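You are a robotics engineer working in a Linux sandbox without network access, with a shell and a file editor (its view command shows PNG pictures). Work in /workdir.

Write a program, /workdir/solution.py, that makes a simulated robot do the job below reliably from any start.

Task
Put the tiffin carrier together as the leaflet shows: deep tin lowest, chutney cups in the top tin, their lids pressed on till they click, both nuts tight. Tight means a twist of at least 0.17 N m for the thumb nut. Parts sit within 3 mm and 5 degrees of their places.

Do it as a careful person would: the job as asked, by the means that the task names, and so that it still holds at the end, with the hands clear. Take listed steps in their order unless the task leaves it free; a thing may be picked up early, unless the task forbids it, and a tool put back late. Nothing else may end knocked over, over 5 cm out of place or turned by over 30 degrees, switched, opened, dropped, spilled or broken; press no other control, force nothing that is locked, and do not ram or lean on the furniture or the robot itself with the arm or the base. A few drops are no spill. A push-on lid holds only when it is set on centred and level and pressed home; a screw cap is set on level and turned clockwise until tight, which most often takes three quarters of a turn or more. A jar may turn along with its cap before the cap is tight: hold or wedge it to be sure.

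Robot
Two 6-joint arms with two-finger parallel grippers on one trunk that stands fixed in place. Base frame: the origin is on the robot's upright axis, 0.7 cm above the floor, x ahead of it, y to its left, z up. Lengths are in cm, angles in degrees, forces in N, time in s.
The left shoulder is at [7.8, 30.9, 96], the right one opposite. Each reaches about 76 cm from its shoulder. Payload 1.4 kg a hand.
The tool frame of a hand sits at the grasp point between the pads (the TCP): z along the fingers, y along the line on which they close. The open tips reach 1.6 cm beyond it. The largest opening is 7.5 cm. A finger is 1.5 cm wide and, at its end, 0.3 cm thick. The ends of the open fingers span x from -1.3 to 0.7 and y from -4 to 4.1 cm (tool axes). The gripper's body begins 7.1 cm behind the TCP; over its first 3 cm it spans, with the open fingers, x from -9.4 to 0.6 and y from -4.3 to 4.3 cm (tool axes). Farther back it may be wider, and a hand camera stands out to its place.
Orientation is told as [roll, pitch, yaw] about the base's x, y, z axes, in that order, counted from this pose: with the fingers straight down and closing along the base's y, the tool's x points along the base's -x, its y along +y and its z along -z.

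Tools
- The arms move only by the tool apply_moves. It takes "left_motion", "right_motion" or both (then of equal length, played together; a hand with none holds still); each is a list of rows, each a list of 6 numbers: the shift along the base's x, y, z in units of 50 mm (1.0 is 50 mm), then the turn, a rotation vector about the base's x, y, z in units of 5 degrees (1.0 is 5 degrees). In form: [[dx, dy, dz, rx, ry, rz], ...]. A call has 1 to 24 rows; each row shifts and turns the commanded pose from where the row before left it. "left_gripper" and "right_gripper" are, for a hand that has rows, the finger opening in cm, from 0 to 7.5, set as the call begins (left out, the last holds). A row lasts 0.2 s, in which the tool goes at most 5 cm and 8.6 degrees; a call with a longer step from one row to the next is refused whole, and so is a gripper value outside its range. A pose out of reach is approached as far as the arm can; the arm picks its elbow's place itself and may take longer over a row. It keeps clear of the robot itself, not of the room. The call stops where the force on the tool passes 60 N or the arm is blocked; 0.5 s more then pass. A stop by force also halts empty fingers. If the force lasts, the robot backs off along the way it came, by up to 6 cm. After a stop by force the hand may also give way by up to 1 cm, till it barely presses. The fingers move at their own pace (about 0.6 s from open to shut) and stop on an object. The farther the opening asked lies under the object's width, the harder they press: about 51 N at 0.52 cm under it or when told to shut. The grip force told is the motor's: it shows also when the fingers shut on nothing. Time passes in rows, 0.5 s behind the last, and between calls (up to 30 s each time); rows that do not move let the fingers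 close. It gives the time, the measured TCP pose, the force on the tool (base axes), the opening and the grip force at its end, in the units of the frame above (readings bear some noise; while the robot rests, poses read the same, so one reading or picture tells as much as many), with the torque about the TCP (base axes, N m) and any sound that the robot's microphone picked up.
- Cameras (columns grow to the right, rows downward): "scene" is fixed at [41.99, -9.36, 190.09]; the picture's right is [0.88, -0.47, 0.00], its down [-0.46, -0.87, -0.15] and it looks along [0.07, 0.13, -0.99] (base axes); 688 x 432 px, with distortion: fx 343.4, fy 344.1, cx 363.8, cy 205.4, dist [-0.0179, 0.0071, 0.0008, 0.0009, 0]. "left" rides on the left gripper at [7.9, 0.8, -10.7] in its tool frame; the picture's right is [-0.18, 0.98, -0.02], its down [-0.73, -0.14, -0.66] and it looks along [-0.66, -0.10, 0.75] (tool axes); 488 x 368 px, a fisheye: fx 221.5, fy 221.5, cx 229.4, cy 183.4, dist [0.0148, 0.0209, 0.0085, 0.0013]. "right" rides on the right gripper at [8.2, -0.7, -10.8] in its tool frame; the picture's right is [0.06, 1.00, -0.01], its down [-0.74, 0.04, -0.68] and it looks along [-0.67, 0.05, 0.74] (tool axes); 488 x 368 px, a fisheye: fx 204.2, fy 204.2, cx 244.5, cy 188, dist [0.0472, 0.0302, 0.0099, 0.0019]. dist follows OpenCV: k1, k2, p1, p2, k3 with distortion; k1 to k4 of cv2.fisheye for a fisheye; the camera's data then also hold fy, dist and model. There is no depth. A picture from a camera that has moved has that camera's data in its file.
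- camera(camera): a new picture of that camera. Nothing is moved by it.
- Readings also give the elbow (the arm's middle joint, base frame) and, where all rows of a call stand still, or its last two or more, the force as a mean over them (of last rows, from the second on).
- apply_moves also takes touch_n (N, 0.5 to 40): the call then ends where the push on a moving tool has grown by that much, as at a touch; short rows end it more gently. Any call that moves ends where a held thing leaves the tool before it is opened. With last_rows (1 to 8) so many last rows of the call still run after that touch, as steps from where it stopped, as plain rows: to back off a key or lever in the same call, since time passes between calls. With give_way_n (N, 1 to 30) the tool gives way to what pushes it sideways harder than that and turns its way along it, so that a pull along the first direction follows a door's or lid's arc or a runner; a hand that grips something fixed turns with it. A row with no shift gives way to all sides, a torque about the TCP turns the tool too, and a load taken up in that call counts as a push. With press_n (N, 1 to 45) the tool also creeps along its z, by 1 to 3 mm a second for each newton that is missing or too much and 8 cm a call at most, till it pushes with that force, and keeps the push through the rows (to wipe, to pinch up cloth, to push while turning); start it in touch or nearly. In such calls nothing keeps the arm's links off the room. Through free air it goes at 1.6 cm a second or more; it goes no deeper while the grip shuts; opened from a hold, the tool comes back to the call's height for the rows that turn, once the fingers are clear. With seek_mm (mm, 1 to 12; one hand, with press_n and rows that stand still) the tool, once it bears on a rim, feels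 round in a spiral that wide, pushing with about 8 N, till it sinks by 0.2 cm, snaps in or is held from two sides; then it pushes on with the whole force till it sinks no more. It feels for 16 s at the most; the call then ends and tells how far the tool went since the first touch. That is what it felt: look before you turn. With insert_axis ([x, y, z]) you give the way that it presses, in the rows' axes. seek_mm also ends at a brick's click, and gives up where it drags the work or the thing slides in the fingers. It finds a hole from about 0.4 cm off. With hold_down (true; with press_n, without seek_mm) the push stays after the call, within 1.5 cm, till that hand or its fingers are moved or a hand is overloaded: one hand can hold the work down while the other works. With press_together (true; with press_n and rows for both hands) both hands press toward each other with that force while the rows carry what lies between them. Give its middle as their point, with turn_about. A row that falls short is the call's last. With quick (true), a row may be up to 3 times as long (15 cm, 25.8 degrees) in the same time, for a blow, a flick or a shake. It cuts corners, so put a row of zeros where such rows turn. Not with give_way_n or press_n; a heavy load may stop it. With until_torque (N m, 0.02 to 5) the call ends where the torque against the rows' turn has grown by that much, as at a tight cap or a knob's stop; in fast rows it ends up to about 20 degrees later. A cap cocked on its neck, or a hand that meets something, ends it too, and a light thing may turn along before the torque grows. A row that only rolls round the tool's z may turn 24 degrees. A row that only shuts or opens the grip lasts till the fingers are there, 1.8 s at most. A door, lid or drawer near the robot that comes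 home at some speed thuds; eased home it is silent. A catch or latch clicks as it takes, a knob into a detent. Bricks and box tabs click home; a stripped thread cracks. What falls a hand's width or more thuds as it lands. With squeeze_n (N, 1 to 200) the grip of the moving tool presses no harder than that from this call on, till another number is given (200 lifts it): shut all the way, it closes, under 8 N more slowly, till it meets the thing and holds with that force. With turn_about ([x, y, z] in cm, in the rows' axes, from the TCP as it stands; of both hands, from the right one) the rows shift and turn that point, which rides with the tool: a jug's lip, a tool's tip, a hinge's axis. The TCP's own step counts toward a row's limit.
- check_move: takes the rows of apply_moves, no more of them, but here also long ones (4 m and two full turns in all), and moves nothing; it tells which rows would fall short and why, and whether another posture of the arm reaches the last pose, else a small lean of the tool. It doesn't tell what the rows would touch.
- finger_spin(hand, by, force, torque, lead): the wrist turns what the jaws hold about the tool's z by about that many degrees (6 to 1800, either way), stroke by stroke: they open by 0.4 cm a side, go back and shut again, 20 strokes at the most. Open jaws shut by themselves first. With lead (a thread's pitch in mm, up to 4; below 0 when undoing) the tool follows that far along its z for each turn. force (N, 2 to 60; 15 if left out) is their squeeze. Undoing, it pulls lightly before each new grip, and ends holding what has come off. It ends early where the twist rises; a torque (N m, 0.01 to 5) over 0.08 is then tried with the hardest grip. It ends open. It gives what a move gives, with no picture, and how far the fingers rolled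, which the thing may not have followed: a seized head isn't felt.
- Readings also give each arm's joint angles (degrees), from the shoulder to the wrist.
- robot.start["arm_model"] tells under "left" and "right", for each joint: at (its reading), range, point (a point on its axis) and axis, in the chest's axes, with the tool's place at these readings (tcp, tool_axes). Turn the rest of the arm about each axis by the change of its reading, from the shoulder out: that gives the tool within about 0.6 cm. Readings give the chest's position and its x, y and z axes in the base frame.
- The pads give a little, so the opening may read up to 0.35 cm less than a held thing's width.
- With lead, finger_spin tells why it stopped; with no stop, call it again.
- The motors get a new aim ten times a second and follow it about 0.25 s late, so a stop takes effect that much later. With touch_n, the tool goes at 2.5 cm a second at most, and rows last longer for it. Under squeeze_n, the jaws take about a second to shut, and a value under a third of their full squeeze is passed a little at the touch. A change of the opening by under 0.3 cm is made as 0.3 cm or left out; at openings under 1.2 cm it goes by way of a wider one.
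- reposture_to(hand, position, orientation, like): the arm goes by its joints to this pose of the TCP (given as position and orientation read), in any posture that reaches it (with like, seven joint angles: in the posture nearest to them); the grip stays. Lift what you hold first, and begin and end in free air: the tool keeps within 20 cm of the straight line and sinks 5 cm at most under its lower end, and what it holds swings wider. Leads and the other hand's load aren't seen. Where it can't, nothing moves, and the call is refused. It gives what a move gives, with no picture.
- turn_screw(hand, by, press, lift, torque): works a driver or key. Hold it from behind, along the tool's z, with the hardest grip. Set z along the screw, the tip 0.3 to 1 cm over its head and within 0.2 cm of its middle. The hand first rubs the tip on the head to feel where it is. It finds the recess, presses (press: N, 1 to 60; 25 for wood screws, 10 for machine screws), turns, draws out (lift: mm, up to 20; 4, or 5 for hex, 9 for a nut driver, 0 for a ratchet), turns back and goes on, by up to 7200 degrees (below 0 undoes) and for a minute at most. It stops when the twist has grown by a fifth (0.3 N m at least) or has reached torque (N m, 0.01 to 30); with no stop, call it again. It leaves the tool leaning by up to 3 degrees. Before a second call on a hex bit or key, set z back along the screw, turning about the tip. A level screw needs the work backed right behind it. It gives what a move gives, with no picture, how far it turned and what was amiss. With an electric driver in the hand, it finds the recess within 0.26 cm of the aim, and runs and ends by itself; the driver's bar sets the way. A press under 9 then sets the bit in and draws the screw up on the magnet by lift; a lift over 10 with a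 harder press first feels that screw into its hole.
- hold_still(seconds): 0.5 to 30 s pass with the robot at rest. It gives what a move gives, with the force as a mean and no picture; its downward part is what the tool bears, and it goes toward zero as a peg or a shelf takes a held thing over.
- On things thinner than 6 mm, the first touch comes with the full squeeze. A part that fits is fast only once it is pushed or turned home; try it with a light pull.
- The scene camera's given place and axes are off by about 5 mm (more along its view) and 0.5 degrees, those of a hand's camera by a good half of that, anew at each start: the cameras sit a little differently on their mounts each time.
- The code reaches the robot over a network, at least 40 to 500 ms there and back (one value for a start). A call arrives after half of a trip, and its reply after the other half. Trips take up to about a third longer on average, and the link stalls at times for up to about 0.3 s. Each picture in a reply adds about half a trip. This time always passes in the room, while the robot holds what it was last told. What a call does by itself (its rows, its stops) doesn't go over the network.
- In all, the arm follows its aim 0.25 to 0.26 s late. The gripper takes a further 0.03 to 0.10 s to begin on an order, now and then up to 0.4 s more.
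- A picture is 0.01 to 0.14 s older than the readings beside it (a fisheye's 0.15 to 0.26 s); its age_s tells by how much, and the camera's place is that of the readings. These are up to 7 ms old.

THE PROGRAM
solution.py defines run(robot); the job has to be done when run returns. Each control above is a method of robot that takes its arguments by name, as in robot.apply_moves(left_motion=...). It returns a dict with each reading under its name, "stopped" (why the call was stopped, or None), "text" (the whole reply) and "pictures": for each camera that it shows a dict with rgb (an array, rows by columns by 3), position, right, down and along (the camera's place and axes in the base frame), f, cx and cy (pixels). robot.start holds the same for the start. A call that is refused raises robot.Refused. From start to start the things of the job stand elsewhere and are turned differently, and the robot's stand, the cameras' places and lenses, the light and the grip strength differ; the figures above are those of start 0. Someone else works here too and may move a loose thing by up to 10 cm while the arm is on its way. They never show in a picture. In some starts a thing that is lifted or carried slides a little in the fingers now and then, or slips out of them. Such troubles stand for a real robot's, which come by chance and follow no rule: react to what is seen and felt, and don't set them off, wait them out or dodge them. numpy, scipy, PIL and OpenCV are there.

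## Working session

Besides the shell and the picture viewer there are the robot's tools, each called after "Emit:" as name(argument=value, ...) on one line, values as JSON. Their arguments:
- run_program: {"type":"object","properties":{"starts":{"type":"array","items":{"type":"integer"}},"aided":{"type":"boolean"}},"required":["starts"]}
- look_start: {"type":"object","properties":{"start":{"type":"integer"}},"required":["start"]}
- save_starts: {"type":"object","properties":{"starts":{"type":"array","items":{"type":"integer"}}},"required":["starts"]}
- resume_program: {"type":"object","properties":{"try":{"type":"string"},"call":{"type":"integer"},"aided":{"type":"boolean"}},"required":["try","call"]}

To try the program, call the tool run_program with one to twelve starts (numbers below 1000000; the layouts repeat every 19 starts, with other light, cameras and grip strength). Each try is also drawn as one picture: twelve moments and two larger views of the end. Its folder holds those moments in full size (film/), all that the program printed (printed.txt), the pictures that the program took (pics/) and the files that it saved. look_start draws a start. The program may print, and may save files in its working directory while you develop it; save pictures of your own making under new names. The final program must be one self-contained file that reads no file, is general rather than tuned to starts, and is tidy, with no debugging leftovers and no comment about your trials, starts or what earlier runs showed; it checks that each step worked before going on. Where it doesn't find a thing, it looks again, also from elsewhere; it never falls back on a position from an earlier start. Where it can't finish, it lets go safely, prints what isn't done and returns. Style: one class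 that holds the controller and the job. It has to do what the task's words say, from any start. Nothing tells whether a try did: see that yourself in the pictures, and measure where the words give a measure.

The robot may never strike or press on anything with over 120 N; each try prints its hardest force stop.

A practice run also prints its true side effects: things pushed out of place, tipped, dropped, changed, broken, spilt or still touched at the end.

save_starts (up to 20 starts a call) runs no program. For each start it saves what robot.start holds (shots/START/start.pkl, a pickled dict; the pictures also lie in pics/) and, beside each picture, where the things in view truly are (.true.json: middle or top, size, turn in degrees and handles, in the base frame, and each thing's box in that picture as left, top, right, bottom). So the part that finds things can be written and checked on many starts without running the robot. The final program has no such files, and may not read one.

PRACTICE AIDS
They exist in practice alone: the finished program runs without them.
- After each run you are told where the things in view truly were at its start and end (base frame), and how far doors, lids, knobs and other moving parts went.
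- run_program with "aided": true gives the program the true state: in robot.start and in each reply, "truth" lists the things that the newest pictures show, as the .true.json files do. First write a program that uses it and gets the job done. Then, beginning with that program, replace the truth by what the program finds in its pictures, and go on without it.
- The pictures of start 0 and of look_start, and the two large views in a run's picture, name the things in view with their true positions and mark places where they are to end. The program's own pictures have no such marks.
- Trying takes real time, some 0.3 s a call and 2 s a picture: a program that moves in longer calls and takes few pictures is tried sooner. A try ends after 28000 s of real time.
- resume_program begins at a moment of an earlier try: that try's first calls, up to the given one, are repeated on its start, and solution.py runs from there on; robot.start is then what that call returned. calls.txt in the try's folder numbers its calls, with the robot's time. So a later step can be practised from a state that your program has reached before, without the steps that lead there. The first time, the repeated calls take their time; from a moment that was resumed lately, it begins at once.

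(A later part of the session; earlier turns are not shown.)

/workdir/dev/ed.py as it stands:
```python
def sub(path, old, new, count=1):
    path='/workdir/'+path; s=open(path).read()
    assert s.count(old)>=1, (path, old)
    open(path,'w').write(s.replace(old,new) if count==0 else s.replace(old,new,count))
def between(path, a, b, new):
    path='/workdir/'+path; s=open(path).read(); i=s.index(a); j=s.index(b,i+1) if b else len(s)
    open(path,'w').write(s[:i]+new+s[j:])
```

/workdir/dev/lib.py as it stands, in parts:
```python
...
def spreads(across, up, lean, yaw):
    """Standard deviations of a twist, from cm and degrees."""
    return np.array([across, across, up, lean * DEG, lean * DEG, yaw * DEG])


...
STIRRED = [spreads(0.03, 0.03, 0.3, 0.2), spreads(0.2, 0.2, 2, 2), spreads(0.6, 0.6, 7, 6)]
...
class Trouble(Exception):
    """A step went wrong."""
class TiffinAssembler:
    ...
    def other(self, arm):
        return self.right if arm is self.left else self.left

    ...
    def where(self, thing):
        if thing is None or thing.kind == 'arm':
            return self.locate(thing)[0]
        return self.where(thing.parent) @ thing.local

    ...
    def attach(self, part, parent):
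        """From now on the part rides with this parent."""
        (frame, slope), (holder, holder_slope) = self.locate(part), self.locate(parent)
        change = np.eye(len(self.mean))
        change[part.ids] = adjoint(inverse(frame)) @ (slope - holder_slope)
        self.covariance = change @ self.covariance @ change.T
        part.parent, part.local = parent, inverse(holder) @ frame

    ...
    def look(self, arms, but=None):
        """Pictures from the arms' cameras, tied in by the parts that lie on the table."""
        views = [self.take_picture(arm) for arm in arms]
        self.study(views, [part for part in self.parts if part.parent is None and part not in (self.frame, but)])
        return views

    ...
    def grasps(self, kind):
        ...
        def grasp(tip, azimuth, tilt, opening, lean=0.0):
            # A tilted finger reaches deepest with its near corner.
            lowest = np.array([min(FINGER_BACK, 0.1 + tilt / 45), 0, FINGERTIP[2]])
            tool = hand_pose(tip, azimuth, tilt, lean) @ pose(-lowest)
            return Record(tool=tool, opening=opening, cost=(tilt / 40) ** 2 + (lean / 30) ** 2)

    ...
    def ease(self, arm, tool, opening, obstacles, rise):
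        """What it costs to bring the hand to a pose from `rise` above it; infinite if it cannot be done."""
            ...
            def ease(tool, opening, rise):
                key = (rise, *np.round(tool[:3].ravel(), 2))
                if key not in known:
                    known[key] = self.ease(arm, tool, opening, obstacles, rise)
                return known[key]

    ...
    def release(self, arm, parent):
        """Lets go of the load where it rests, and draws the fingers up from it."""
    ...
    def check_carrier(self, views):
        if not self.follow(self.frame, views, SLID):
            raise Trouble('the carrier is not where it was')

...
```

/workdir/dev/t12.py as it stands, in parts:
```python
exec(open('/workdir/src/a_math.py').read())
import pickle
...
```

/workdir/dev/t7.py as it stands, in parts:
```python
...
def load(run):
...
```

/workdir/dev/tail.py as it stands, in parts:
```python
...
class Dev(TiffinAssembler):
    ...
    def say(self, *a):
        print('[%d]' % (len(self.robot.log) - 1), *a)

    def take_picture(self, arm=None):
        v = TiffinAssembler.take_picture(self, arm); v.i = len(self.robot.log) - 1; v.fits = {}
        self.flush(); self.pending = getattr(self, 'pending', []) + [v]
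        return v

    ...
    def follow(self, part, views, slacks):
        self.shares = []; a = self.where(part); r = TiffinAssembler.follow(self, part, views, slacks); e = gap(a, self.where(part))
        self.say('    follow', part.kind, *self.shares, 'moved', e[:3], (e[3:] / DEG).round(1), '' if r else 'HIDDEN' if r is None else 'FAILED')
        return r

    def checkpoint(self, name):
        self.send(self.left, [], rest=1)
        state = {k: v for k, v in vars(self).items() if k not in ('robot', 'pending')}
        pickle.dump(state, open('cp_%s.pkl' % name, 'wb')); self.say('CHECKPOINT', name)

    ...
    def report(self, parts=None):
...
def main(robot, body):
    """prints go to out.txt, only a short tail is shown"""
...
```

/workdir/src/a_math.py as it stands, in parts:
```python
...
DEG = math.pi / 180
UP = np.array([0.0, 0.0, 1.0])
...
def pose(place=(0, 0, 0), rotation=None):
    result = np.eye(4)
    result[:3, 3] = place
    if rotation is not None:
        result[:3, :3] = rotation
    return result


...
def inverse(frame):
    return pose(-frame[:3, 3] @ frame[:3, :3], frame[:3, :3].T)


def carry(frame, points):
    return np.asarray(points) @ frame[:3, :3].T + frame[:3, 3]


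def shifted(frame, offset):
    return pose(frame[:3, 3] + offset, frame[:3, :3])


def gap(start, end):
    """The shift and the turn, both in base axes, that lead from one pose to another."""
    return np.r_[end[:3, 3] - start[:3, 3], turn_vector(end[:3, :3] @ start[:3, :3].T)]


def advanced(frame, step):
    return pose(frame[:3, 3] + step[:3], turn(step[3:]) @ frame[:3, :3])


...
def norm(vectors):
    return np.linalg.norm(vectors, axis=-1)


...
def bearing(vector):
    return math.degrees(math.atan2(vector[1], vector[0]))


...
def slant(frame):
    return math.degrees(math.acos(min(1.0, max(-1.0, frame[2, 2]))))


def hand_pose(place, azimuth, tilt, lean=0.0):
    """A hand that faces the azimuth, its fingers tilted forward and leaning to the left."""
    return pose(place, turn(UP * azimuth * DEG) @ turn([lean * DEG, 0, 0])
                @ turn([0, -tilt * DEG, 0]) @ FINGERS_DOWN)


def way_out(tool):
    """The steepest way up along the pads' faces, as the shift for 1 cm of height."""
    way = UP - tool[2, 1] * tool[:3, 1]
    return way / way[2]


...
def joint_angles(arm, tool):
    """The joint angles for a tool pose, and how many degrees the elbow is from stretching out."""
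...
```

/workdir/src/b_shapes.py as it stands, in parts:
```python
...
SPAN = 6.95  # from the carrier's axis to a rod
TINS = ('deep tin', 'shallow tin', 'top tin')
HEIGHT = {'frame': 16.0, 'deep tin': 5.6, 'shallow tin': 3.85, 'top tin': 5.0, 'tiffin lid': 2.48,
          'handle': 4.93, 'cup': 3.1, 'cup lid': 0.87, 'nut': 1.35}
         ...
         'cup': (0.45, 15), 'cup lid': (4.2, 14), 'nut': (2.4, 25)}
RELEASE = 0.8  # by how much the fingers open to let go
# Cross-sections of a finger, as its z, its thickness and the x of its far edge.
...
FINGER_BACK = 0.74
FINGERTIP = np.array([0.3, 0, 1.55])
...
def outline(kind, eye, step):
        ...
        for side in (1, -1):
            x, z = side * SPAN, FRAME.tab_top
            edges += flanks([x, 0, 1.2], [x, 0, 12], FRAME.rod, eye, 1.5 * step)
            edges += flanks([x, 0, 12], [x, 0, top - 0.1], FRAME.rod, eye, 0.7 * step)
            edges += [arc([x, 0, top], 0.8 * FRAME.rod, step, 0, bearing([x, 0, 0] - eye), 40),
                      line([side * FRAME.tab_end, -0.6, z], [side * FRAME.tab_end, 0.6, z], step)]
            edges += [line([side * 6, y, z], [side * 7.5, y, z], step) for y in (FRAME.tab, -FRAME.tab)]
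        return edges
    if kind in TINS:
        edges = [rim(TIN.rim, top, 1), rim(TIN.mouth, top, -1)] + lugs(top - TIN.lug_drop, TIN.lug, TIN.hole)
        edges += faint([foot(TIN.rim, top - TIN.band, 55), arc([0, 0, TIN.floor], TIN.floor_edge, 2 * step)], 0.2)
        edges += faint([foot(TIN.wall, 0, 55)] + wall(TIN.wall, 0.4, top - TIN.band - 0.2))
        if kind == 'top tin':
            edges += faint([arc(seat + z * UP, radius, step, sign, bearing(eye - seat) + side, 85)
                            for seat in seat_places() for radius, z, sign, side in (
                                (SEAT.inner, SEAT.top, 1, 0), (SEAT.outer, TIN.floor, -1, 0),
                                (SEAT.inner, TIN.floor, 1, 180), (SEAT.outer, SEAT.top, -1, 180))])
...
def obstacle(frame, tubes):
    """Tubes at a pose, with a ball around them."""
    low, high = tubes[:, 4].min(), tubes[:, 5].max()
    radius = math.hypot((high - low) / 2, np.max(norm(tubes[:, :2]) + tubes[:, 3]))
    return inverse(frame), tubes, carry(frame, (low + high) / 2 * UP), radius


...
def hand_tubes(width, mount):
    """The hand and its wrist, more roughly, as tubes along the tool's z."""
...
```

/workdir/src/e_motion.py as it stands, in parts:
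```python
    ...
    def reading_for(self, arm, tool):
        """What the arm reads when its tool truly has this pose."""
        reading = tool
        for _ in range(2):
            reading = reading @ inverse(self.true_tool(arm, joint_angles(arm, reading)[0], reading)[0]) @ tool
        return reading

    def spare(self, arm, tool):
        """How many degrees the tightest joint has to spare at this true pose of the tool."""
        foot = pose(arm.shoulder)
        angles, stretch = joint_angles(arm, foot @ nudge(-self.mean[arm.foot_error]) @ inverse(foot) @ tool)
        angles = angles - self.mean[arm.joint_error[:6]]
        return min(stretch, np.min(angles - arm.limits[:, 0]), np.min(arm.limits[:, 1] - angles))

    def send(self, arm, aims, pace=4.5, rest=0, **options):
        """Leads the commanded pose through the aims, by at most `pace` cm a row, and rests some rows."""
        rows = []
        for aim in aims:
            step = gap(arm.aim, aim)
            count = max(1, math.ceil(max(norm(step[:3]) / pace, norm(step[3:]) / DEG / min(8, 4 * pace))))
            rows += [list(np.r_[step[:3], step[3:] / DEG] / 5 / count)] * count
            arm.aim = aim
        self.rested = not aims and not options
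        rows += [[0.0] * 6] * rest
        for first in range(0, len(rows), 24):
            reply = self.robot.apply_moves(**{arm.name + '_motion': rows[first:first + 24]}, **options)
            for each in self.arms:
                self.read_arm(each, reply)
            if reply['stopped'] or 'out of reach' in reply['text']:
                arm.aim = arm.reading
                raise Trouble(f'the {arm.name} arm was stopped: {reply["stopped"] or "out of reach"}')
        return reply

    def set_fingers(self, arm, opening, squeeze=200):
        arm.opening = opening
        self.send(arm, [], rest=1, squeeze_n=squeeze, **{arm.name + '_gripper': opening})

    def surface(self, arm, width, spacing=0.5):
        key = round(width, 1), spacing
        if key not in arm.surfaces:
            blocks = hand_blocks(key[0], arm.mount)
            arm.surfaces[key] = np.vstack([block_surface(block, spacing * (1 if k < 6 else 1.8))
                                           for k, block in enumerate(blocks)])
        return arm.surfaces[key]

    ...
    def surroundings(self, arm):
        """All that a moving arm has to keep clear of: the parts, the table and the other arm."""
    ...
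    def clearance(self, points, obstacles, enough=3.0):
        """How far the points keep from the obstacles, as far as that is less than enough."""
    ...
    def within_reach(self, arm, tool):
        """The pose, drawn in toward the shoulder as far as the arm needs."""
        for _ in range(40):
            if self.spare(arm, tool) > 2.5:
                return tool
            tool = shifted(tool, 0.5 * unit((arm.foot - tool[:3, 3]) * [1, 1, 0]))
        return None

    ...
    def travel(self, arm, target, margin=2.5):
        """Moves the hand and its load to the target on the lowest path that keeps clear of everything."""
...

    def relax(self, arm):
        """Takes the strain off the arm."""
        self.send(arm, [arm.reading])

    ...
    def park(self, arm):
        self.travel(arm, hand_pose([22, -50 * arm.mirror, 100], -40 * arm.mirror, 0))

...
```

```bash
cd /workdir/dev; cat build.sh tail.py xb.py x8.py x9.py x11.py; cat replay.py ed.py mont.py pic.py show.py
```

```text
#!/bin/bash
# usage: build.sh [experiment file]  -> solution.py ; lib.py is always the dev library
cd /workdir
cat src/[a-y]_*.py dev/tail.py > dev/lib.py
if [ -n "$1" ]; then cat dev/lib.py "$1" > solution.py; else cat src/[a-z]_*.py > solution.py; fi


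# ================================================================= development only
import pickle, time, os, traceback
np.set_printoptions(precision=2, suppress=True, linewidth=170)
KIND = {'tiffin frame': 'frame', 'deep tiffin tin': 'deep tin', 'shallow tiffin tin': 'shallow tin', 'top tiffin tin': 'top tin',
        'tiffin lid': 'tiffin lid', 'tiffin handle': 'handle', 'chutney cup': 'cup', 'cup lid': 'cup lid', 'thumb nut': 'nut'}


class Proxy:
    def __init__(s, robot):
        s._r = robot; s.start = robot.start; s.Refused = getattr(robot, 'Refused', Exception); s.log = [('start', {}, robot.start)]; s.truth = robot.start.get('truth')

    def __getattr__(s, name):
        def call(**kw):
            rep = getattr(s._r, name)(**kw)
            s.log.append((name, kw, rep))
            odd = [l for l in rep['text'].split('\n') if not l.startswith(('left', 'right', 'chest', 'time_s', 'truth'))] if name != 'camera' else []
            if odd or rep.get('stopped'): print('[%d]  !!' % (len(s.log) - 1), rep.get('stopped'), ' | '.join(odd)[:400])
            if 'truth' in rep: s.truth = rep['truth']
            return rep
        return call


def overlay(self, view, sc=2):
    im = cv2.resize(view.rgb, None, fx=sc, fy=sc, interpolation=cv2.INTER_CUBIC)
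    for k, f in getattr(view, 'fits', {}).items():
        if not f: continue
        for p, a in zip(f.pixels, f.agreement):
            c = tuple(np.round((p + .5) * sc - .5).astype(int).tolist())
            cv2.circle(im, c, 1, (0, 0, 255) if a > .4 else (255, 0, 0), -1)
        c = np.round(f.pixels.mean(0) * sc).astype(int).tolist()
        cv2.putText(im, '%.2f/%d' % (f.share, f.surprise), tuple(c), 0, .45, (255, 0, 255), 1)
    e = cv2.morphologyEx(np.isfinite(view.depth).astype(np.uint8), cv2.MORPH_GRADIENT, np.ones((2, 2)))
    im[cv2.resize(e, None, fx=sc, fy=sc, interpolation=cv2.INTER_NEAREST) > 0] = (255, 255, 0)
    return im


class Dev(TiffinAssembler):
    save_overlays = True; stage = None

    def say(self, *a):
        print('[%d]' % (len(self.robot.log) - 1), *a)

    def take_picture(self, arm=None):
        v = TiffinAssembler.take_picture(self, arm); v.i = len(self.robot.log) - 1; v.fits = {}
        self.flush(); self.pending = getattr(self, 'pending', []) + [v]
        return v

    def flush(self, keep=12):
        p = getattr(self, 'pending', [])
        while len(p) > keep:
            v = p.pop(0)
            if self.save_overlays: cv2.imwrite('ov_%04d.jpg' % v.i, overlay(self, v)[..., ::-1], [1, 85])

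    def match(self, view, part):
        f = TiffinAssembler.match(self, view, part)
        if hasattr(view, 'fits'):
            o = view.fits.get(part.key)
            if not o or (f and f.share > o.share): view.fits[part.key] = f
        return f

    def study(self, views, parts):
        r = TiffinAssembler.study(self, views, parts); self.shares = getattr(self, 'shares', []) + ['%.2f/%d' % r]
        return r

    def follow(self, part, views, slacks):
        self.shares = []; a = self.where(part); r = TiffinAssembler.follow(self, part, views, slacks); e = gap(a, self.where(part))
        self.say('    follow', part.kind, *self.shares, 'moved', e[:3], (e[3:] / DEG).round(1), '' if r else 'HIDDEN' if r is None else 'FAILED')
        return r

    def checkpoint(self, name):
        self.send(self.left, [], rest=1)
        state = {k: v for k, v in vars(self).items() if k not in ('robot', 'pending')}
        pickle.dump(state, open('cp_%s.pkl' % name, 'wb')); self.say('CHECKPOINT', name)

    def lower(self, arm, touch, depth, spots, within, **k):
        n = len(self.robot.log); r = TiffinAssembler.lower(self, arm, touch, depth, spots, within, **k)
        self.say('    lower %.2f of %.2f in %d calls' % (r, depth, len(self.robot.log) - n), 'miss', (carry(self.where(arm), spots) - carry(touch, spots))[:, :2].ravel(), 'lag', gap(arm.aim, arm.reading)[:3])
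        return r

    def seat_error(self, part, seat):
        r = TiffinAssembler.seat_error(self, part, seat); self.say('  seat error', part.kind, np.array(r), 'z/s %.2f' % ((inverse(self.where(self.frame)) @ self.where(part))[2, 3] / self.scale)); self.report([part, self.frame]); return r

    def set_fingers(self, arm, opening, *a, **k):
        TiffinAssembler.set_fingers(self, arm, opening, *a, **k)
        if opening == 0: self.say('  shut', arm.width, arm.grip)

    def choose_grasp(self, part, *a, **k):
        t = time.time(); p = TiffinAssembler.choose_grasp(self, part, *a, **k)
        self.say('plan', part.kind, p and '%s cost %.1f tilt %d' % (p.arm.name, p.cost, 180 - slant(p.grasp.tool)), '%.1fs' % (time.time() - t)); return p

    def from_truth(self):
        for t in self.robot.truth:
            if t['name'] not in KIND: continue
            k = KIND[t['name']]
            z = t['centre'][2] - HEIGHT[k] / 2
            small = k in ('cup', 'cup lid', 'nut')
            p = self.add_part(k, level([*t['centre'][:2], z], t['yaw']), spreads(.3, .3, 5 if small or t['tilt'] else .15 if k == 'frame' else 1, 0 if small else 2))
            if k == 'frame': self.frame = p

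    def find_again(self, part):
        self.take_picture()
        others = [self.where(p)[:3, 3] for p in self.parts if p.kind == part.kind and p is not part]
        ts = [t for t in self.robot.truth if KIND.get(t['name']) == part.kind]
        t = max(ts, key=lambda t: min([norm(o[:2] - t['centre'][:2]) for o in others] + [99]))
        self.say('FIND AGAIN by truth', part.kind, self.where(part)[:3, 3], t)
        self.put(part, None, level([*t['centre'][:2], t['centre'][2] - HEIGHT[part.kind] / 2], t['yaw']), spreads(.3, .3, 3, 2))

    def find(self, kind):
        return [p for p in self.parts if p.kind == kind]

    def report(self, parts=None):
        for p in (parts or self.parts) if self.robot.truth else ():
            T = self.where(p); c = carry(T, [0, 0, HEIGHT[p.kind] * self.scale / 2])
            ts = [t for t in self.robot.truth if KIND.get(t['name']) == p.kind]
            if not ts: continue
            t = min(ts, key=lambda t: norm(c - t['centre']))
            self.say('%-11s' % p.kind, 'true', t['centre'], t['yaw'], t['tilt'], 'err', c - t['centre'], 'yaw %.1f tilt %.1f' % (wrapped(bearing(T[:3, 0]) - t['yaw'], 180), slant(T)))


def main(robot, body):
    """prints go to out.txt, only a short tail is shown"""
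    import io, contextlib
    r = Proxy(robot); buf = io.StringIO(); t = time.time()
    with contextlib.redirect_stdout(buf):
        if robot.start['time_s'] > 1:
            import glob
            def off(f): return sum(norm(a.reading[:3, 3] - r.start[a.name + '_position']) for a in pickle.load(open(f, 'rb'))['arms'])
            f = min(sorted(glob.glob('/workdir/runs/*/cp_*.pkl'))[-60:], key=off)
            d = Dev.__new__(Dev); vars(d).update(pickle.load(open(f, 'rb'))); d.robot = r; d.stage = f.split('cp_')[1][:-4]; d.say('resumed', f, off(f))
            for a in d.arms: d.read_arm(a, r.start)
        else: d = Dev(r)
        try: body(d)
        except Exception: traceback.print_exc(file=buf)
        d.flush(0); d.say('real %.0f s, cpu %.0f s' % (time.time() - t, time.process_time()))
    open('out.txt', 'w').write(buf.getvalue()); print(buf.getvalue()[-400:])
    pickle.dump(r.log, open('log.pkl', 'wb'))


def start(d):
    d.from_truth(); d.table = d.where(d.frame)[2, 3]
    for a in d.arms: d.fit_fingers(d.take_picture(a))
    views = d.survey_views()
    d.study(views, d.parts); d.study(views, d.parts); d.map_ground(views); d.report(); d.say('scale', d.scale)
    cv2.imwrite('wood.png', (128 + 127 * d.wood[::-1, ::-1]).astype(np.uint8))


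def fetch(d, part, seats, rise):
    plan = d.approach(part, [d.where(d.frame) @ s for s in seats], rise)
    d.pick(part, plan); d.report([part])
    goal = d.choose_goal(plan.arm, [d.where(d.frame) @ s for s in seats], rise)
    return plan.arm, inverse(d.where(d.frame)) @ goal


def thread(d, kind):
    part = d.find(kind)[0]; s = d.scale; z = STACK[kind]
    arm, seat = fetch(d, part, [level([0, 0, z * s], y) for y in (0, 180)], 17.5 - z)
    d.insert(arm, seat, (16 - z - MARKS[kind][0, 2] + .2) * s, (16 - z) * s + 2.2, .07)
    d.release(arm, d.frame); inspect(d, arm, part, seat)
    d.checkpoint(kind.replace(' ', ''))


def inspect(d, arm, part, seat):
    d.glide(arm, d.within_reach(arm, shifted(d.where(arm), 3 * UP)), 1.5)
    views = d.look(d.arms); d.check_carrier(views); d.follow(part, views, STIRRED); d.seat_error(part, seat)




def start(d):
    d.from_truth(); d.table = d.where(d.frame)[2, 3]
    for a in d.arms: d.fit_fingers(d.take_picture(a))
    views = d.survey_views()
    d.study(views, d.parts); d.study(views, d.parts); d.map_ground(views); d.report(); d.say('scale', d.scale)
    cv2.imwrite('wood.png', (128 + 127 * d.wood[::-1, ::-1]).astype(np.uint8))


def fetch(d, part, seats, rise):
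    plan = d.approach(part, [d.where(d.frame) @ s for s in seats], rise)
    d.pick(part, plan); d.report([part])
    goal = d.choose_goal(plan.arm, [d.where(d.frame) @ s for s in seats], rise)
    return plan.arm, inverse(d.where(d.frame)) @ goal


def thread(d, kind):
    part = d.find(kind)[0]; s = d.scale; z = STACK[kind]
    arm, seat = fetch(d, part, [level([0, 0, z * s], y) for y in (0, 180)], 17.5 - z)
    d.insert(arm, seat, (16 - z - MARKS[kind][0, 2] + .2) * s, (16 - z) * s + 2.2, .07)
    d.release(arm, d.frame); d.check_carrier(d.look(d.arms)); d.seat_error(part, seat)
    d.checkpoint(kind.replace(' ', ''))


def body(d):
    start(d)
    for kind in TINS: thread(d, kind)
    for kind in ('tiffin lid', 'handle'): thread(d, kind)


def run(robot):
    main(robot, body)


def start(d):
    d.from_truth(); d.table = d.where(d.frame)[2, 3]
    for a in d.arms: d.fit_fingers(d.take_picture(a))
    views = d.survey_views()
    d.study(views, d.parts); d.study(views, d.parts); d.map_ground(views); d.report(); d.say('scale', d.scale)
    cv2.imwrite('wood.png', (128 + 127 * d.wood[::-1, ::-1]).astype(np.uint8))


def fetch(d, part, seats, rise):
    plan = d.approach(part, [d.where(d.frame) @ s for s in seats], rise)
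    d.pick(part, plan); d.report([part])
    goal = d.choose_goal(plan.arm, [d.where(d.frame) @ s for s in seats], rise)
    return plan.arm, inverse(d.where(d.frame)) @ goal


def thread(d, kind):
    part = d.find(kind)[0]; s = d.scale; z = STACK[kind]
    arm, seat = fetch(d, part, [level([0, 0, z * s], y) for y in (0, 180)], 17.5 - z)
    d.insert(arm, seat, (16 - z - MARKS[kind][0, 2] + .2) * s, (16 - z) * s + 2.2, .07)
    d.release(arm, d.frame); inspect(d, arm, part, seat)
    d.checkpoint(kind.replace(' ', ''))


def inspect(d, arm, part, seat):
    d.glide(arm, d.within_reach(arm, shifted(d.where(arm), 3 * UP)), 1.5)
    views = d.look(d.arms); d.check_carrier(views); d.follow(part, views, STIRRED); d.seat_error(part, seat)


def press(d, arm, lid, tilt_hint):
    top = carry(d.where(lid), HEIGHT['cup lid'] * d.scale * UP); obstacles = d.obstacles([lid]); best = None
    for az in range(0, 360, 10):
        for tilt in (0, 10, 18, 25, 31, 37, 43, 49):
            tool = hand_pose(top, az, tilt) @ pose([-min(FINGER_BACK, 0.1 + tilt / 15), 0, -1.55])
            c = (tilt / 20) ** 2 + d.ease(arm, shifted(tool, -.3 * UP), 0, [o for o in obstacles], 4) if d.spare(arm, tool) > 4 else 99
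            if best is None or c < best[0]: best = c, tool, tilt
    d.say('press pose', best[0], best[2]); tool = best[1]
    d.set_fingers(arm, 0); d.travel(arm, shifted(tool, 3 * UP)); d.check_carrier(d.look(d.arms))
    tool = shifted(tool, carry(d.where(lid), HEIGHT['cup lid'] * d.scale * UP) - top)
    d.lower(arm, tool, 1, [FINGERTIP], .12)
    base = arm.aim; t0 = d.where(arm); fix = np.zeros(6)
    for force in list(range(4, 41, 4)) + [30, 20, 10, 0]:
        rep = d.send(arm, [advanced(base, d.lead_for(arm, -force * UP, carry(arm.reading, FINGERTIP)) + fix)], 1.0)
        e = gap(t0, d.where(arm)); tip = carry(d.where(arm), FINGERTIP) - carry(t0, FINGERTIP)
        d.say('force', force, arm.force, 'tip', tip, 'turn', (e[3:] / DEG).round(1), 'lag', gap(arm.aim, arm.reading)[:3])
        fix[:2] -= tip[:2]; fix[3:] -= .8 * e[3:]
    d.glide(arm, shifted(d.where(arm), 5 * UP), .6, rest=1); d.loosen(lid, spreads(.1, .4, 3, 0))
    views = d.look(d.arms); d.check_carrier(views)


def cups(d):
    top = d.find('top tin')[0]; s = d.scale
    places = sorted(seat_places(), key=lambda p: carry(d.where(top), p)[0]); cups = d.find('cup')
    for place, cup in zip(places, cups):
        arm, seat = fetch(d, cup, [top.local @ level(s * (place + TIN.floor * UP), y) for y in range(0, 360, 15)], 6.5)
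        d.insert(arm, seat, .42, 6.3, .08)
        d.release(arm, d.frame); inspect(d, arm, cup, seat)
    d.checkpoint('cups')


def lids(d):
    s = d.scale
    for k, (cup, lid) in enumerate(zip(d.find('cup'), d.find('cup lid'))):
        arm, seat = fetch(d, lid, [level(carry(cup.local, s * (HEIGHT['cup'] - .5) * UP), y) for y in range(0, 360, 15)], 4)
        d.insert(arm, seat, .9, 3.9, .08)
        d.release(arm, d.frame); inspect(d, arm, lid, seat)
        d.checkpoint('lid%d' % k)
        press(d, arm, lid, 0); d.seat_error(lid, seat)
        break


def nut(d):
    s = d.scale; nut = min(d.find('nut'), key=lambda n: norm(d.where(n)[:3, 3] - [45, -25, 75]))
    x = min((SPAN, -SPAN), key=lambda x: carry(d.where(d.frame), [x, 0, 0])[1])
    arm, seat = fetch(d, nut, [level(s * np.array([x, 0, 15.7]), y) for y in range(0, 360, 15)], 3)
    d.insert(arm, seat, .6, 3, .07)
    d.checkpoint('nut')


def body(d):
    if d.stage == 'toptin': cups(d); lids(d)
    if d.stage == 'tiffinlid': thread(d, 'handle'); nut(d)


def run(robot):
    main(robot, body)


def start(d):
    d.from_truth(); d.table = d.where(d.frame)[2, 3]
    for a in d.arms: d.fit_fingers(d.take_picture(a))
    views = d.survey_views()
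    d.study(views, d.parts); d.study(views, d.parts); d.map_ground(views); d.report(); d.say('scale', d.scale)
    cv2.imwrite('wood.png', (128 + 127 * d.wood[::-1, ::-1]).astype(np.uint8))


def fetch(d, part, seats, rise):
    plan = d.approach(part, [d.where(d.frame) @ s for s in seats], rise)
    d.pick(part, plan); d.report([part])
    goal = d.choose_goal(plan.arm, [d.where(d.frame) @ s for s in seats], rise)
    return plan.arm, inverse(d.where(d.frame)) @ goal


def thread(d, kind):
    part = d.find(kind)[0]; s = d.scale; z = STACK[kind]
    arm, seat = fetch(d, part, [level([0, 0, z * s], y) for y in (0, 180)], 17.5 - z)
    d.insert(arm, seat, (16 - z - MARKS[kind][0, 2] + .2) * s, (16 - z) * s + 2.2, .07)
    d.release(arm, d.frame); inspect(d, arm, part, seat)
    d.checkpoint(kind.replace(' ', ''))


def inspect(d, arm, part, seat):
    d.glide(arm, d.within_reach(arm, shifted(d.where(arm), 3 * UP)), 1.5)
    views = d.look(d.arms); d.check_carrier(views); d.follow(part, views, STIRRED); d.seat_error(part, seat)


def about(tool, centre, angle):
    return level(centre, angle) @ pose(-centre) @ tool


def body(d):
    arm = d.right; nut = arm.load; centre = d.where(nut)[:3, 3]; tool0 = d.where(arm); obstacles = d.obstacles([nut])
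    ok = [a for a in range(-180, 180, 5) if d.ease(arm, about(tool0, centre, a), 3.3, obstacles, 0) < 4]
    d.say('range', ok)
    lo, hi = min(ok), max(ok); now = 0; z0 = tool0[2, 3]
    d.park(d.left)
    def truth():
        d.take_picture(arm); d.report([nut, d.frame])
    for stroke in range(9):
        lead = gap(d.where(arm), arm.aim)
        while now > lo:
            nxt = max(lo, now - 24)
            aims = [shifted(d.reading_for(arm, about(tool0, centre, a)), -.6 * UP) for a in np.linspace(now, nxt, 4)[1:]]
            d.send(arm, aims); now = nxt
            e = gap(about(tool0, centre, now), d.where(arm))
            d.say(stroke, now, 'off', e[:3], (e[3:] / DEG).round(1), 'M', arm.moment, 'F', arm.force, arm.width)
        truth()
        d.relax(arm); d.set_fingers(arm, 3.4)
        d.send(arm, [shifted(d.reading_for(arm, about(tool0, centre, a)), .1 * UP) for a in np.arange(lo, hi + 1, 5)], rest=1); now = hi
        arm.load = None; d.attach(nut, d.frame); views = d.look([arm]); d.check_carrier(views); d.follow(nut, views, STIRRED); d.report([nut])
        tool0 = shifted(tool0, d.where(nut)[:3, 3] - centre); centre = d.where(nut)[:3, 3]
        for _ in range(3): d.send(arm, [advanced(arm.aim, .6 * gap(d.where(arm), about(tool0, centre, now)))])
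        d.set_fingers(arm, 0, 20)


def run(robot):
    main(robot, body)
"""replays a logged run through the present estimator: python3 replay.py RUN experiment"""
import sys
from lib import *
class End(Exception): pass
class Log:
    def __init__(s, run):
        s.L = pickle.load(open(f'/workdir/runs/{run}/log.pkl', 'rb')); s.start = s.L[0][2]; s.truth = s.start.get('truth'); s.log = [0]; s.d = None
    def until(s, test):
        while True:
            if len(s.log) >= len(s.L): raise End()
            n, kw, rep = s.L[len(s.log)]; s.log.append(0)
            if 'truth' in rep: s.truth = rep['truth']
            if 'left_position' in rep:
                for a in s.d.arms: s.d.read_arm(a, rep)
            if test(n, kw): return rep
    def camera(s, camera): return s.until(lambda n, kw: n == 'camera' and kw['camera'] == camera)
class Rep(Dev):
    save_overlays = False
    def __init__(s, run):
        r = Log(run); Dev.__init__(s, r); r.d = s; s.views = {}
    def send(s, *a, **k): pass
    def travel(s, *a, **k): pass
    def lower(s, *a, **k): return 0
    def watch(s, arm, *a, **k): pass
    def set_fingers(s, arm, opening, *a, **k):
        arm.opening = opening
        if opening == 0 or arm.width < 7 and opening < 7.5 and s.robot.L[len(s.robot.log)][0] != 'camera' and arm.grip > 3: s.robot.until(lambda n, kw: arm.name + '_gripper' in kw and (kw[arm.name + '_gripper'] == 0) == (opening == 0))
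    def take_picture(s, arm=None):
        v = Dev.take_picture(s, arm); s.views[v.i] = v; return v
def play(run, exp, stop=None):
    g = dict(globals()); exec(open(f'/workdir/dev/{exp}.py').read(), g); d = Rep(run)
    if stop: d.robot.L = d.robot.L[:stop + 1]
    try: g['body'](d)
    except End: pass
    except Exception: traceback.print_exc()
    return d
if __name__ == '__main__':
    d = play(sys.argv[1], sys.argv[2], int(sys.argv[3]))
    import vis0
    if sys.argv[4:]: vis0.save('/workdir/v/a.png', [cv2.resize(overlay(d, d.views[int(k)]), None, fx=.8, fy=.8, interpolation=cv2.INTER_AREA) for k in sys.argv[4:]], 2)
    for a in d.arms: print(a.name, 'joint', d.mean[a.joint_error][:6], 'foot', d.mean[a.foot_error] * [1, 1, 1, 57, 57, 57], 'mount', d.mean[a.mount_error] * [1, 1, 1, 57, 57, 57], 'tool', d.mean[a.tool_error] * [1, 1, 1, 57, 57, 57])
def sub(path, old, new, count=1):
    path='/workdir/'+path; s=open(path).read()
    assert s.count(old)>=1, (path, old)
    open(path,'w').write(s.replace(old,new) if count==0 else s.replace(old,new,count))
def between(path, a, b, new):
    path='/workdir/'+path; s=open(path).read(); i=s.index(a); j=s.index(b,i+1) if b else len(s)
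    open(path,'w').write(s[:i]+new+s[j:])
import sys
from PIL import Image
def mont(files, out, cols=2, scale=1.5, crop=None):
    ims=[Image.open(f).convert('RGB') for f in files]
    if crop: ims=[i.crop(crop) for i in ims]
    ims=[i.resize((int(i.width*scale),int(i.height*scale)),Image.BICUBIC) for i in ims]
    w=max(i.width for i in ims);h=max(i.height for i in ims)
    W=Image.new('RGB',(w*cols,h*((len(ims)+cols-1)//cols)))
    for k,i in enumerate(ims): W.paste(i,(w*(k%cols),h*(k//cols)))
    W.save(out)
if __name__=='__main__':
    out,cols,scale=sys.argv[1],int(sys.argv[2]),float(sys.argv[3])
    a=sys.argv[4:];crop=None
    if ',' in a[0]: crop=tuple(map(int,a[0].split(',')));a=a[1:]
    mont(a,out,cols,scale,crop)
import pickle,sys,cv2,numpy as np,vis0
def get(run,i):
    L=pickle.load(open(f'/workdir/runs/{run}/log.pkl','rb')) if run not in get.c else get.c[run]; get.c[run]=L
    return np.asarray(list(L[i][2]['pictures'].values())[0]['rgb'])
get.c={}
if __name__=='__main__':
    ims=[]
    for a in sys.argv[2:]:
        run,i,x,y,w=a.split(','); x,y,w=int(x),int(y),int(w)
        im=get(run,int(i))[max(0,y-w):y+w,max(0,x-w):x+w]
        ims.append(cv2.resize(im,(440,440),interpolation=cv2.INTER_CUBIC))
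    vis0.save('/workdir/v/a.png',ims,int(sys.argv[1]))
import pickle,numpy as np,sys
np.set_printoptions(precision=2,suppress=True,linewidth=170)
run,arm,a,b=sys.argv[1],sys.argv[2],int(sys.argv[3]),int(sys.argv[4])
L=pickle.load(open(f'/workdir/runs/{run}/log.pkl','rb'))
p=np.array(L[0][2][arm+'_position'])
for i,(n,kw,rep) in enumerate(L[:b+1]):
    if arm+'_motion' in kw: p=p+np.array(kw[arm+'_motion'])[:,:3].sum(0)*5
    if i>=a:
        if n=='camera':
            for c,q in rep['pictures'].items(): print(i,'camera',c,q['position'],q.get('age_s'))
        else: print(i,rep['time_s'],np.array(rep[arm+'_position']),'lag',np.array(rep[arm+'_position'])-p,np.array(rep[arm+'_orientation']),np.array(rep[arm+'_ft_force']),np.array(rep[arm+'_moment']),rep[arm+'_width'])
```

View /workdir/start0/pics/000_scene.png

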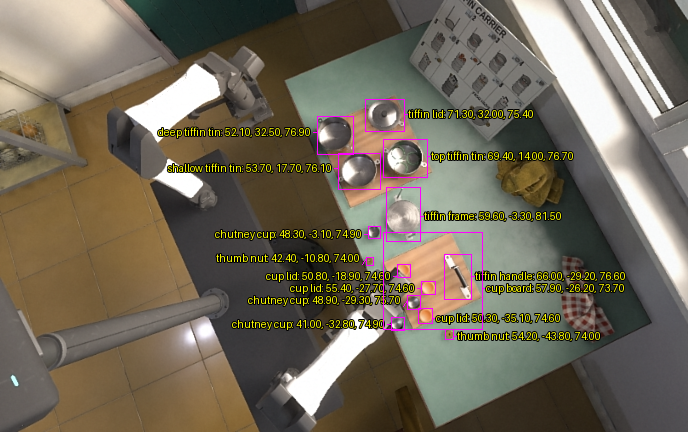

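```bash
cd /workdir; ls -la runs/019_start10/*.pkl runs/018_start10/*.pkl runs/011_start*/*.pkl runs/020_start10/*.pkl; grep -h "other arm" runs/*/out.txt | head -5; cat dev/t17.py dev/t24.py; tail -30 runs/020_start10/out.txt | cut -c1-200; free -m
```

```text
-rw-r--r-- 1 agent agent  1032803 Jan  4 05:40 runs/011_start10/cp_deeptin.pkl
-rw-r--r-- 1 agent agent  1224622 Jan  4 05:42 runs/011_start10/cp_shallowtin.pkl
-rw-r--r-- 1 agent agent  1725500 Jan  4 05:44 runs/011_start10/cp_tiffinlid.pkl
-rw-r--r-- 1 agent agent  1359696 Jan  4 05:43 runs/011_start10/cp_toptin.pkl
-rw-r--r-- 1 agent agent 36441526 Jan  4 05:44 runs/011_start10/log.pkl
-rw-r--r-- 1 agent agent  1128628 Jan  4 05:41 runs/011_start17/cp_deeptin.pkl
-rw-r--r-- 1 agent agent  1224613 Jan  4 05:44 runs/011_start17/cp_shallowtin.pkl
-rw-r--r-- 1 agent agent  1590595 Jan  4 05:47 runs/011_start17/cp_tiffinlid.pkl
-rw-r--r-- 1 agent agent  1224782 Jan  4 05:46 runs/011_start17/cp_toptin.pkl
-rw-r--r-- 1 agent agent  1032419 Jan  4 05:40 runs/011_start4/cp_deeptin.pkl
-rw-r--r-- 1 agent agent  1032588 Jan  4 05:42 runs/011_start4/cp_shallowtin.pkl
-rw-r--r-- 1 agent agent  1224407 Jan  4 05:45 runs/011_start4/cp_toptin.pkl
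-rw-r--r-- 1 agent agent 34777184 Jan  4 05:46 runs/011_start4/log.pkl
-rw-r--r-- 1 agent agent  2139699 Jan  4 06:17 runs/018_start10/cp_cups.pkl
-rw-r--r-- 1 agent agent 36507729 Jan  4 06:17 runs/018_start10/log.pkl
-rw-r--r-- 1 agent agent  2176253 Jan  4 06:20 runs/019_start10/cp_handle.pkl
-rw-r--r-- 1 agent agent  2421296 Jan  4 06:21 runs/019_start10/cp_nut.pkl
-rw-r--r-- 1 agent agent 18123621 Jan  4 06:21 runs/019_start10/log.pkl
-rw-r--r-- 1 agent agent 10284305 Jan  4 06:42 runs/020_start10/log.pkl
from lib import *
import glob,json,sys
class Fake:
    def __init__(s,k):
        s.start=pickle.load(open(f'/workdir/shots/{k}/start.pkl','rb')); s.truth=json.load(open(glob.glob(f'/workdir/shots/{k}/pics/*scene*.true.json')[0]))['things']; s.log=[0]
if __name__=='__main__':
  for k in range(19):
    d=Dev(Fake(k)); d.from_truth(); out=[]; t=time.time(); F=d.where(d.frame); d.table=F[2,3]
    for kind,z in (('deep tin',.95),('shallow tin',6.2),('top tin',9.7)):
        part=d.find(kind)[0]; part.local=F@level([0,0,z])
    for kind,z in (('cup',10.4),('cup lid',12.9)):
        for seat,part in zip(seat_places(),d.find(kind)):
            p=d.choose_grasp(part,d.where(part),[F@level(seat+z*UP,y) for y in range(0,360,15)],17.5-z)
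            out.append(p and '%s%.1f/%d'%(p.arm.name[0],p.cost,180-slant(p.grasp.tool)))
            part.local=F@level(seat+z*UP)
    for kind,z in (('tiffin lid',14.4),('handle',15.2)):
        if not d.find(kind): continue
        part=d.find(kind)[0]
        p=d.choose_grasp(part,d.where(part),[F@level([0,0,z],y) for y in (0,180)],17.5-z)
        out.append(p and '%s%.1f/%d'%(p.arm.name[0],p.cost,180-slant(p.grasp.tool)))
        part.local=F@level([0,0,z])
    for x,part in zip((SPAN,-SPAN),d.find('nut')):
        p=d.choose_grasp(part,d.where(part),[F@level([x,0,15.9],y) for y in range(0,360,15)],3)
        out.append(p and '%s%.1f/%d'%(p.arm.name[0],p.cost,180-slant(p.grasp.tool)))
    print(k,F[:2,3].round(),*out,round(time.time()-t,1))
from t17 import *
class D(Dev):
    def say(s,*a): pass
def G(az,tilt,lean):
    return hand_pose((4.22-math.cos(lean*DEG))*UP+math.sin(lean*DEG)*heading(az+90),az,tilt,lean)@pose([-min(.74,.1+tilt/45),0,-1.55])
for k in range(19):
    d=D(Fake(k)); d.from_truth(); F=d.where(d.frame); d.table=F[2,3]
    if not d.find('handle'): continue
    for kind in TINS+('tiffin lid',):
        for p in d.find(kind): p.local=F@level([0,0,STACK[kind]])
    h=d.find('handle')[0]; obs=d.obstacles([h]); out=[]
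    for name,places,arms in (('pick',[d.where(h)],[d.right]),('goal',[F@level([0,0,14.87],y) for y in (0,180)],d.arms)):
        for arm in arms:
            o=[]
            for lean in (0,-41,41):
                ok=[t for t in range(-30,56,10) if any(d.ease(arm,P@G(az,t,lean),4 if name=="pick" else 2.4,obs,3)<9 for P in places for az in (0,180))]
                if ok: o.append('%d:%d..%d'%(lean,ok[0],ok[-1]))
            out.append(name[0]+arm.name[0].upper()+' '+' '.join(o))
    print(k,' | '.join(out))
[93] 6 -28 off [ 0.1   0.01 -0.09] [ 0.4 -0.5  0.6] M [-0.09  0.06  0.08] F [6.5 3.2 2.4] 2.27
[94] 6 -52 off [ 0.11  0.07 -0.07] [ 0.5 -0.5  0.9] M [-0.22  0.13  0.08] F [7.8 5.3 2.3] 2.27
[95] 6 -75 off [ 0.06  0.13 -0.11] [ 0.4 -0.5  0.7] M [-0.21  0.19  0.08] F [7.2 4.8 2.4] 2.27
[97] nut         true [55.4, -7.8, 89.4] -98.0 0 err [-0.28 -0.12  0.21] yaw -56.5 tilt 1.4
[97] frame       true [56.4, -1.3, 81.6] -99.0 0 err [ 0.02  0.33 -0.03] yaw -0.7 tilt 0.1
[102]     follow frame 0.41/976 0.42/975 0.42/971 moved [ 0.05 -0.07  0.  ] [-0. -0.  0.] 
[102]     follow nut 0.57/70 0.61/70 0.64/69 moved [ 0.   -0.03 -0.  ] [-0.1 -0.   0. ] 
[102] nut         true [55.4, -7.8, 89.4] -97.0 0 err [-0.22 -0.23  0.21] yaw -57.5 tilt 1.3
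[106]   shut 2.27 16.0
[107] 7 -4 off [ 0.05  0.16 -0.1 ] [ 0.7 -0.2  0.5] M [-0.04  0.04  0.09] F [6.2 1.8 2.9] 2.27
[108] 7 -28 off [ 0.03  0.2  -0.17] [ 0.4 -0.4  0.5] M [ 0.1  -0.1  -0.01] F [-8.7 -3.8 -0.2] 2.27
[109] 7 -52 off [ 0.08  0.12 -0.14] [ 0.4 -0.4  0.8] M [-0.07 -0.09  0.05] F [-1.8 -0.9 -0.1] 2.27
[110] 7 -75 off [ 0.1   0.06 -0.21] [ 0.4 -0.5  0.7] M [-0.17  0.03  0.07] F [-6.9 -3.6 -0.4] 2.27
[112] nut         true [55.5, -8.0, 89.4] 168.0 0 err [-0.32 -0.03  0.21] yaw 37.5 tilt 1.3
[112] frame       true [56.6, -1.4, 81.6] -99.0 0 err [-0.13  0.36 -0.03] yaw -0.6 tilt 0.1
[117]     follow frame 0.40/964 0.41/984 0.41/982 moved [ 0.1  -0.11 -0.  ] [-0. -0. -0.] 
[117]     follow nut 0.57/68 0.57/68 0.59/67 moved [ 0.   -0.01 -0.01] [ 0.   0.1 -0. ] 
[117] nut         true [55.5, -8.0, 89.4] 169.0 0 err [-0.22 -0.15  0.18] yaw 36.5 tilt 1.5
[121]   shut 2.3 16.1
[122] 8 -4 off [-0.02  0.15 -0.27] [ 0.8 -0.   0.4] M [0.09 0.14 0.07] F [9.5 3.3 2.7] 2.3
[123] 8 -28 off [-0.02  0.14 -0.34] [ 0.7 -0.   0.8] M [-0.07  0.02  0.08] F [-2.1 -0.9  1.8] 2.3
[124] 8 -52 off [ 0.06  0.04 -0.38] [ 0.6 -0.1  0.6] M [-0.01 -0.06  0.04] F [-7.9 -2.6  0.1] 2.3
[125] 8 -75 off [ 0.05  0.18 -0.32] [ 0.7 -0.   0.8] M [-0.15  0.07 -0.02] F [6.4 3.3 1.9] 2.3
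[127] nut         true [55.6, -8.0, 89.4] 75.0 0 err [-0.32 -0.15  0.18] yaw -49.5 tilt 1.5
[127] frame       true [56.6, -1.5, 81.6] -99.0 0 err [-0.04  0.35 -0.03] yaw -0.7 tilt 0.1
[132]     follow frame 0.39/967 0.40/964 0.40/965 moved [ 0.04 -0.08  0.  ] [-0.  -0.   0.2] 
[132]     follow nut 0.54/70 0.53/70 0.50/67 moved [ 0.   -0.02  0.  ] [-0.1 -0.1  0. ] 
[132] nut         true [55.6, -8.0, 89.4] 75.0 0 err [-0.26 -0.26  0.18] yaw -49.3 tilt 1.4
[136]   shut 2.3 16.0
[136] real 301 s, cpu 6 s
               total        used        free      shared  buff/cache   available
Mem:            3987         307        3736          13         134        3679
Swap:              0           0           0
```

```bash
cd /workdir/dev; python3 - <<'EOF'
from ed import *
sub('src/e_motion.py', """                arm.aim = arm.reading
                raise Trouble""", """                arm.aim = arm.reading
                if reply['stopped'] and 'until_torque' in options:
                    break
                raise Trouble""")
sub('src/e_motion.py', '''    def relax(self, arm):''', '''    def home_in(self, arm, target, within=0.12):
        """Corrects the command until the fingertips are at the target."""
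        for _ in range(8):
            tool = self.where(arm)
            if norm(carry(tool, FINGERTIP) - carry(target, FINGERTIP)) < within:
                break
            self.send(arm, [advanced(arm.aim, 0.6 * gap(tool, target))], 1.0)

    def relax(self, arm):''')
sub('src/a_math.py', '''def way_out(tool):''', '''def tip_pose(tip, azimuth, tilt, lean=0.0):
    """A hand with its fingertips at a point. A tilted finger reaches deepest with its near corner."""
    return hand_pose(tip, azimuth, tilt, lean) @ pose([-min(FINGER_BACK, 0.1 + tilt / 45), 0, -FINGERTIP[2]])


def way_out(tool):''')
between('src/f_grasp.py', '            # A tilted finger', '        if kind in TINS', '''            return Record(tool=tip_pose(tip, azimuth, tilt, lean), opening=opening, cost=(tilt / 40) ** 2 + (lean / 30) ** 2)

        tilts = TILTS
''')
sub('src/b_shapes.py', 'RELEASE = 0.8', 'TILTS = (0, 10, 18, 25, 31, 37, 43, 49, 54)  # by which the fingers may point forward\nRELEASE = 0.8')
sub('dev/tail.py', "s.log.append((name, kw, rep))", "s.log.append((name, kw, {**rep, 'pictures': {c: {**p, 'rgb': None} for c, p in rep.get('pictures', {}).items()}}))")
EOF
cat > /workdir/src/j_screw.py <<'EOF'

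    # ------------------------------------------------------------ turning the nuts

    def plan_stroke(self, arm, nut, screens):
        """The tool's poses, counted from the nut's place, along the widest clockwise stroke."""
        centre, obstacles = self.where(nut)[:3, 3], self.obstacles([nut])
        tip = centre + (self.scale * HEIGHT['nut'] - 0.85) * UP
        points, best, best_worth = self.surface(arm, NUT_OPENING, 1.2), [], 0
        for tilt in TILTS:
            stroke = []
            for azimuth in bearing(centre - arm.foot) + np.arange(90, -91, -6):
                tool = tip_pose(tip, azimuth, tilt)
                free = (self.ease(arm, tool, NUT_OPENING, obstacles, 0) < 4 and self.spare(arm, tool) > 5
                        and self.clearance(carry(tool, points), screens, HAND_GAP) >= HAND_GAP)
                stroke = stroke + [shifted(tool, -centre)] if free else []
                worth = min(len(stroke), 24) - tilt / 8
                if worth > best_worth:
                    best, best_worth = stroke[-24:], worth
        return best

    def hold_carrier(self, arm, nut):
        """Takes the carrier by the rod across from the nut, as far as can be from the hand that will turn it."""
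        turner, frame, obstacles = self.other(arm), self.where(self.frame), self.surroundings(arm)[:-2]
        screens = [obstacle(shifted(tool, self.where(nut)[:3, 3]), hand_tubes(NUT_OPENING, turner.mount))
                   for tool in self.plan_stroke(turner, nut, [])[::3]]
        best = None
        for z, aside, tilt in itertools.product((3.0, 7.4, 11.5), range(-80, 81, 10), (45, 55, 65, 75, 85)):
            rod = carry(frame, self.scale * np.array([-math.copysign(SPAN, nut.local[0, 3]), 0, z]))
            tool = hand_pose(rod, bearing(rod - arm.foot) + aside, tilt) @ pose([0, 0, -0.8])
            if min(self.spare(arm, tool), self.spare(arm, tool @ pose(-4 * UP))) > 5:
                points = carry(tool, self.surface(arm, 1.5))
                room = self.clearance(points, obstacles, 1)
                cost = 1 / (room + 0.01) + np.mean([20 / (self.clearance(points, [each], 10) + 0.1) for each in screens])
                if room > 0.2 and (best is None or cost < best[0]):
                    best = cost, inverse(frame) @ tool
        if best is None:
            raise Trouble('no hand can hold the carrier')
        self.set_fingers(arm, 1.5)
        self.travel(arm, frame @ best[1] @ pose(-4 * UP))
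        for back in (2.0, 1.0, 0.0):
            if back:
                self.check_carrier(self.look([arm]))
            self.home_in(arm, self.where(self.frame) @ best[1] @ pose(-back * UP))
        self.set_fingers(arm, 0, 25)
        if arm.width < 0.25:
            raise Trouble('the fingers missed the rod')
        self.check_carrier(self.look([arm]))
EOF
python3 - <<'EOF'
from ed import *
sub('src/b_shapes.py', 'RELEASE = 0.8', 'NUT_OPENING = 3.9\nHAND_GAP = 4.0  # between the two hands\nRELEASE = 0.8')
EOF
cat xb.py > x12.py; cat >> x12.py <<'EOF'
def body(d):
    arm = d.right; nut = arm.load
    d.release(arm, d.frame); d.say('open', arm.width)
    d.check_carrier(d.look(d.arms)); d.report([nut, d.frame])
    d.park(arm)
    d.hold_carrier(d.left, nut); d.report([nut, d.frame]); d.take_picture()
    d.say('holder', d.where(d.left)[:3, 3], d.left.angles, d.left.force)
    for HG in (0.1, 2, 4, 6):
        globals()['HAND_GAP'] = HG
        stroke = d.plan_stroke(arm, nut, d.surroundings(arm)[-2:]); d.say('stroke', HG, len(stroke), stroke and 180 - slant(stroke[0]))
    globals()['HAND_GAP'] = 4
    stroke = d.plan_stroke(arm, nut, d.surroundings(arm)[-2:])
    at = lambda k, up=0: shifted(stroke[k], d.where(nut)[:3, 3] + up * UP)
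    d.set_fingers(arm, NUT_OPENING)
    mid = len(stroke) // 2
    d.travel(arm, d.within_reach(arm, at(mid, 3)))
    d.checkpoint('holding')
    views = d.look(d.arms); d.check_carrier(views); d.follow(nut, views, STIRRED)
    d.home_in(arm, at(mid, 1.2), .2); d.home_in(arm, at(mid), .2)
    for ks in (range(mid, -1, -1), range(mid, len(stroke))):
        aims = [arm.aim] + [d.reading_for(arm, at(k)) for k in ks]
        rows = [list(np.r_[gap(a, b)[:3], gap(a, b)[3:] / DEG] / 5) for a, b in zip(aims, aims[1:])]
        d.say(d.robot.check_move(right_motion=rows))
    d.send(arm, [d.reading_for(arm, at(k, .15)) for k in range(mid, -1, -1)])
    for n in range(30):
        views = d.look([arm]); d.check_carrier(views); d.follow(nut, views, [spreads(.01, .04, .1, 0)]); d.report([nut, d.frame])
        d.home_in(arm, at(0))
        d.set_fingers(arm, 0, 20); m0 = arm.moment
        rep = d.send(arm, [d.reading_for(arm, at(k, -.3)) for k in range(1, len(stroke))], until_torque=.2)
        e = gap(at(-1), d.where(arm))
        d.say('STROKE', n, 'z/s %.2f' % (nut.local[2, 3] / d.scale), 'off', e[:3], (e[3:] / DEG).round(1), 'M', m0, arm.moment, 'F', arm.force, arm.width, 'holder', d.left.force)
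        k = int(np.argmin([norm(gap(at(k), d.where(arm))[3:]) for k in range(len(stroke))]))
        if rep['stopped']:
            d.say(rep['text']); r0 = arm.reading
            d.take_picture(arm); d.report([nut, d.frame]); d.say('after rest', gap(r0, arm.reading), arm.moment)
            d.checkpoint('tight')
            break
        d.relax(arm); d.set_fingers(arm, NUT_OPENING)
        d.send(arm, [d.reading_for(arm, at(k, .15)) for k in range(k, -1, -1)])


def run(robot):
    main(robot, body)
EOF
./build.sh dev/x12.py; cat > t25.py <<'EOF'
from lib import *
class R: log=[0]; truth=None
d = Dev.__new__(Dev); vars(d).update(pickle.load(open('/workdir/runs/019_start10/cp_nut.pkl','rb'))); d.robot=R
nut=d.right.load; d.attach(nut,d.frame); d.right.load=None
t=time.time(); s=d.plan_stroke(d.right,nut,[]); print(len(s),180-slant(s[0]),time.time()-t)
def stop(arm,target): print(target, joint_angles(arm,target), 180-slant(target)); raise SystemExit
d.set_fingers=lambda *a:0; d.travel=stop
d.hold_carrier(d.left,nut)
EOF
time python3 t25.py
```

```text
20 54.0 0.2782764434814453
[[-0.01  1.    0.08 57.13]
 [ 0.09  0.08 -0.99 10.49]
 [-1.    0.   -0.09 85.32]
 [ 0.    0.    0.    1.  ]] (array([  3.88,  56.01,  86.8 , -22.67,  10.  , -29.76]), 55.03136247137337) 84.99999999999999
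real	0m3.517s
user	0m3.226s
sys	0m0.280s
```

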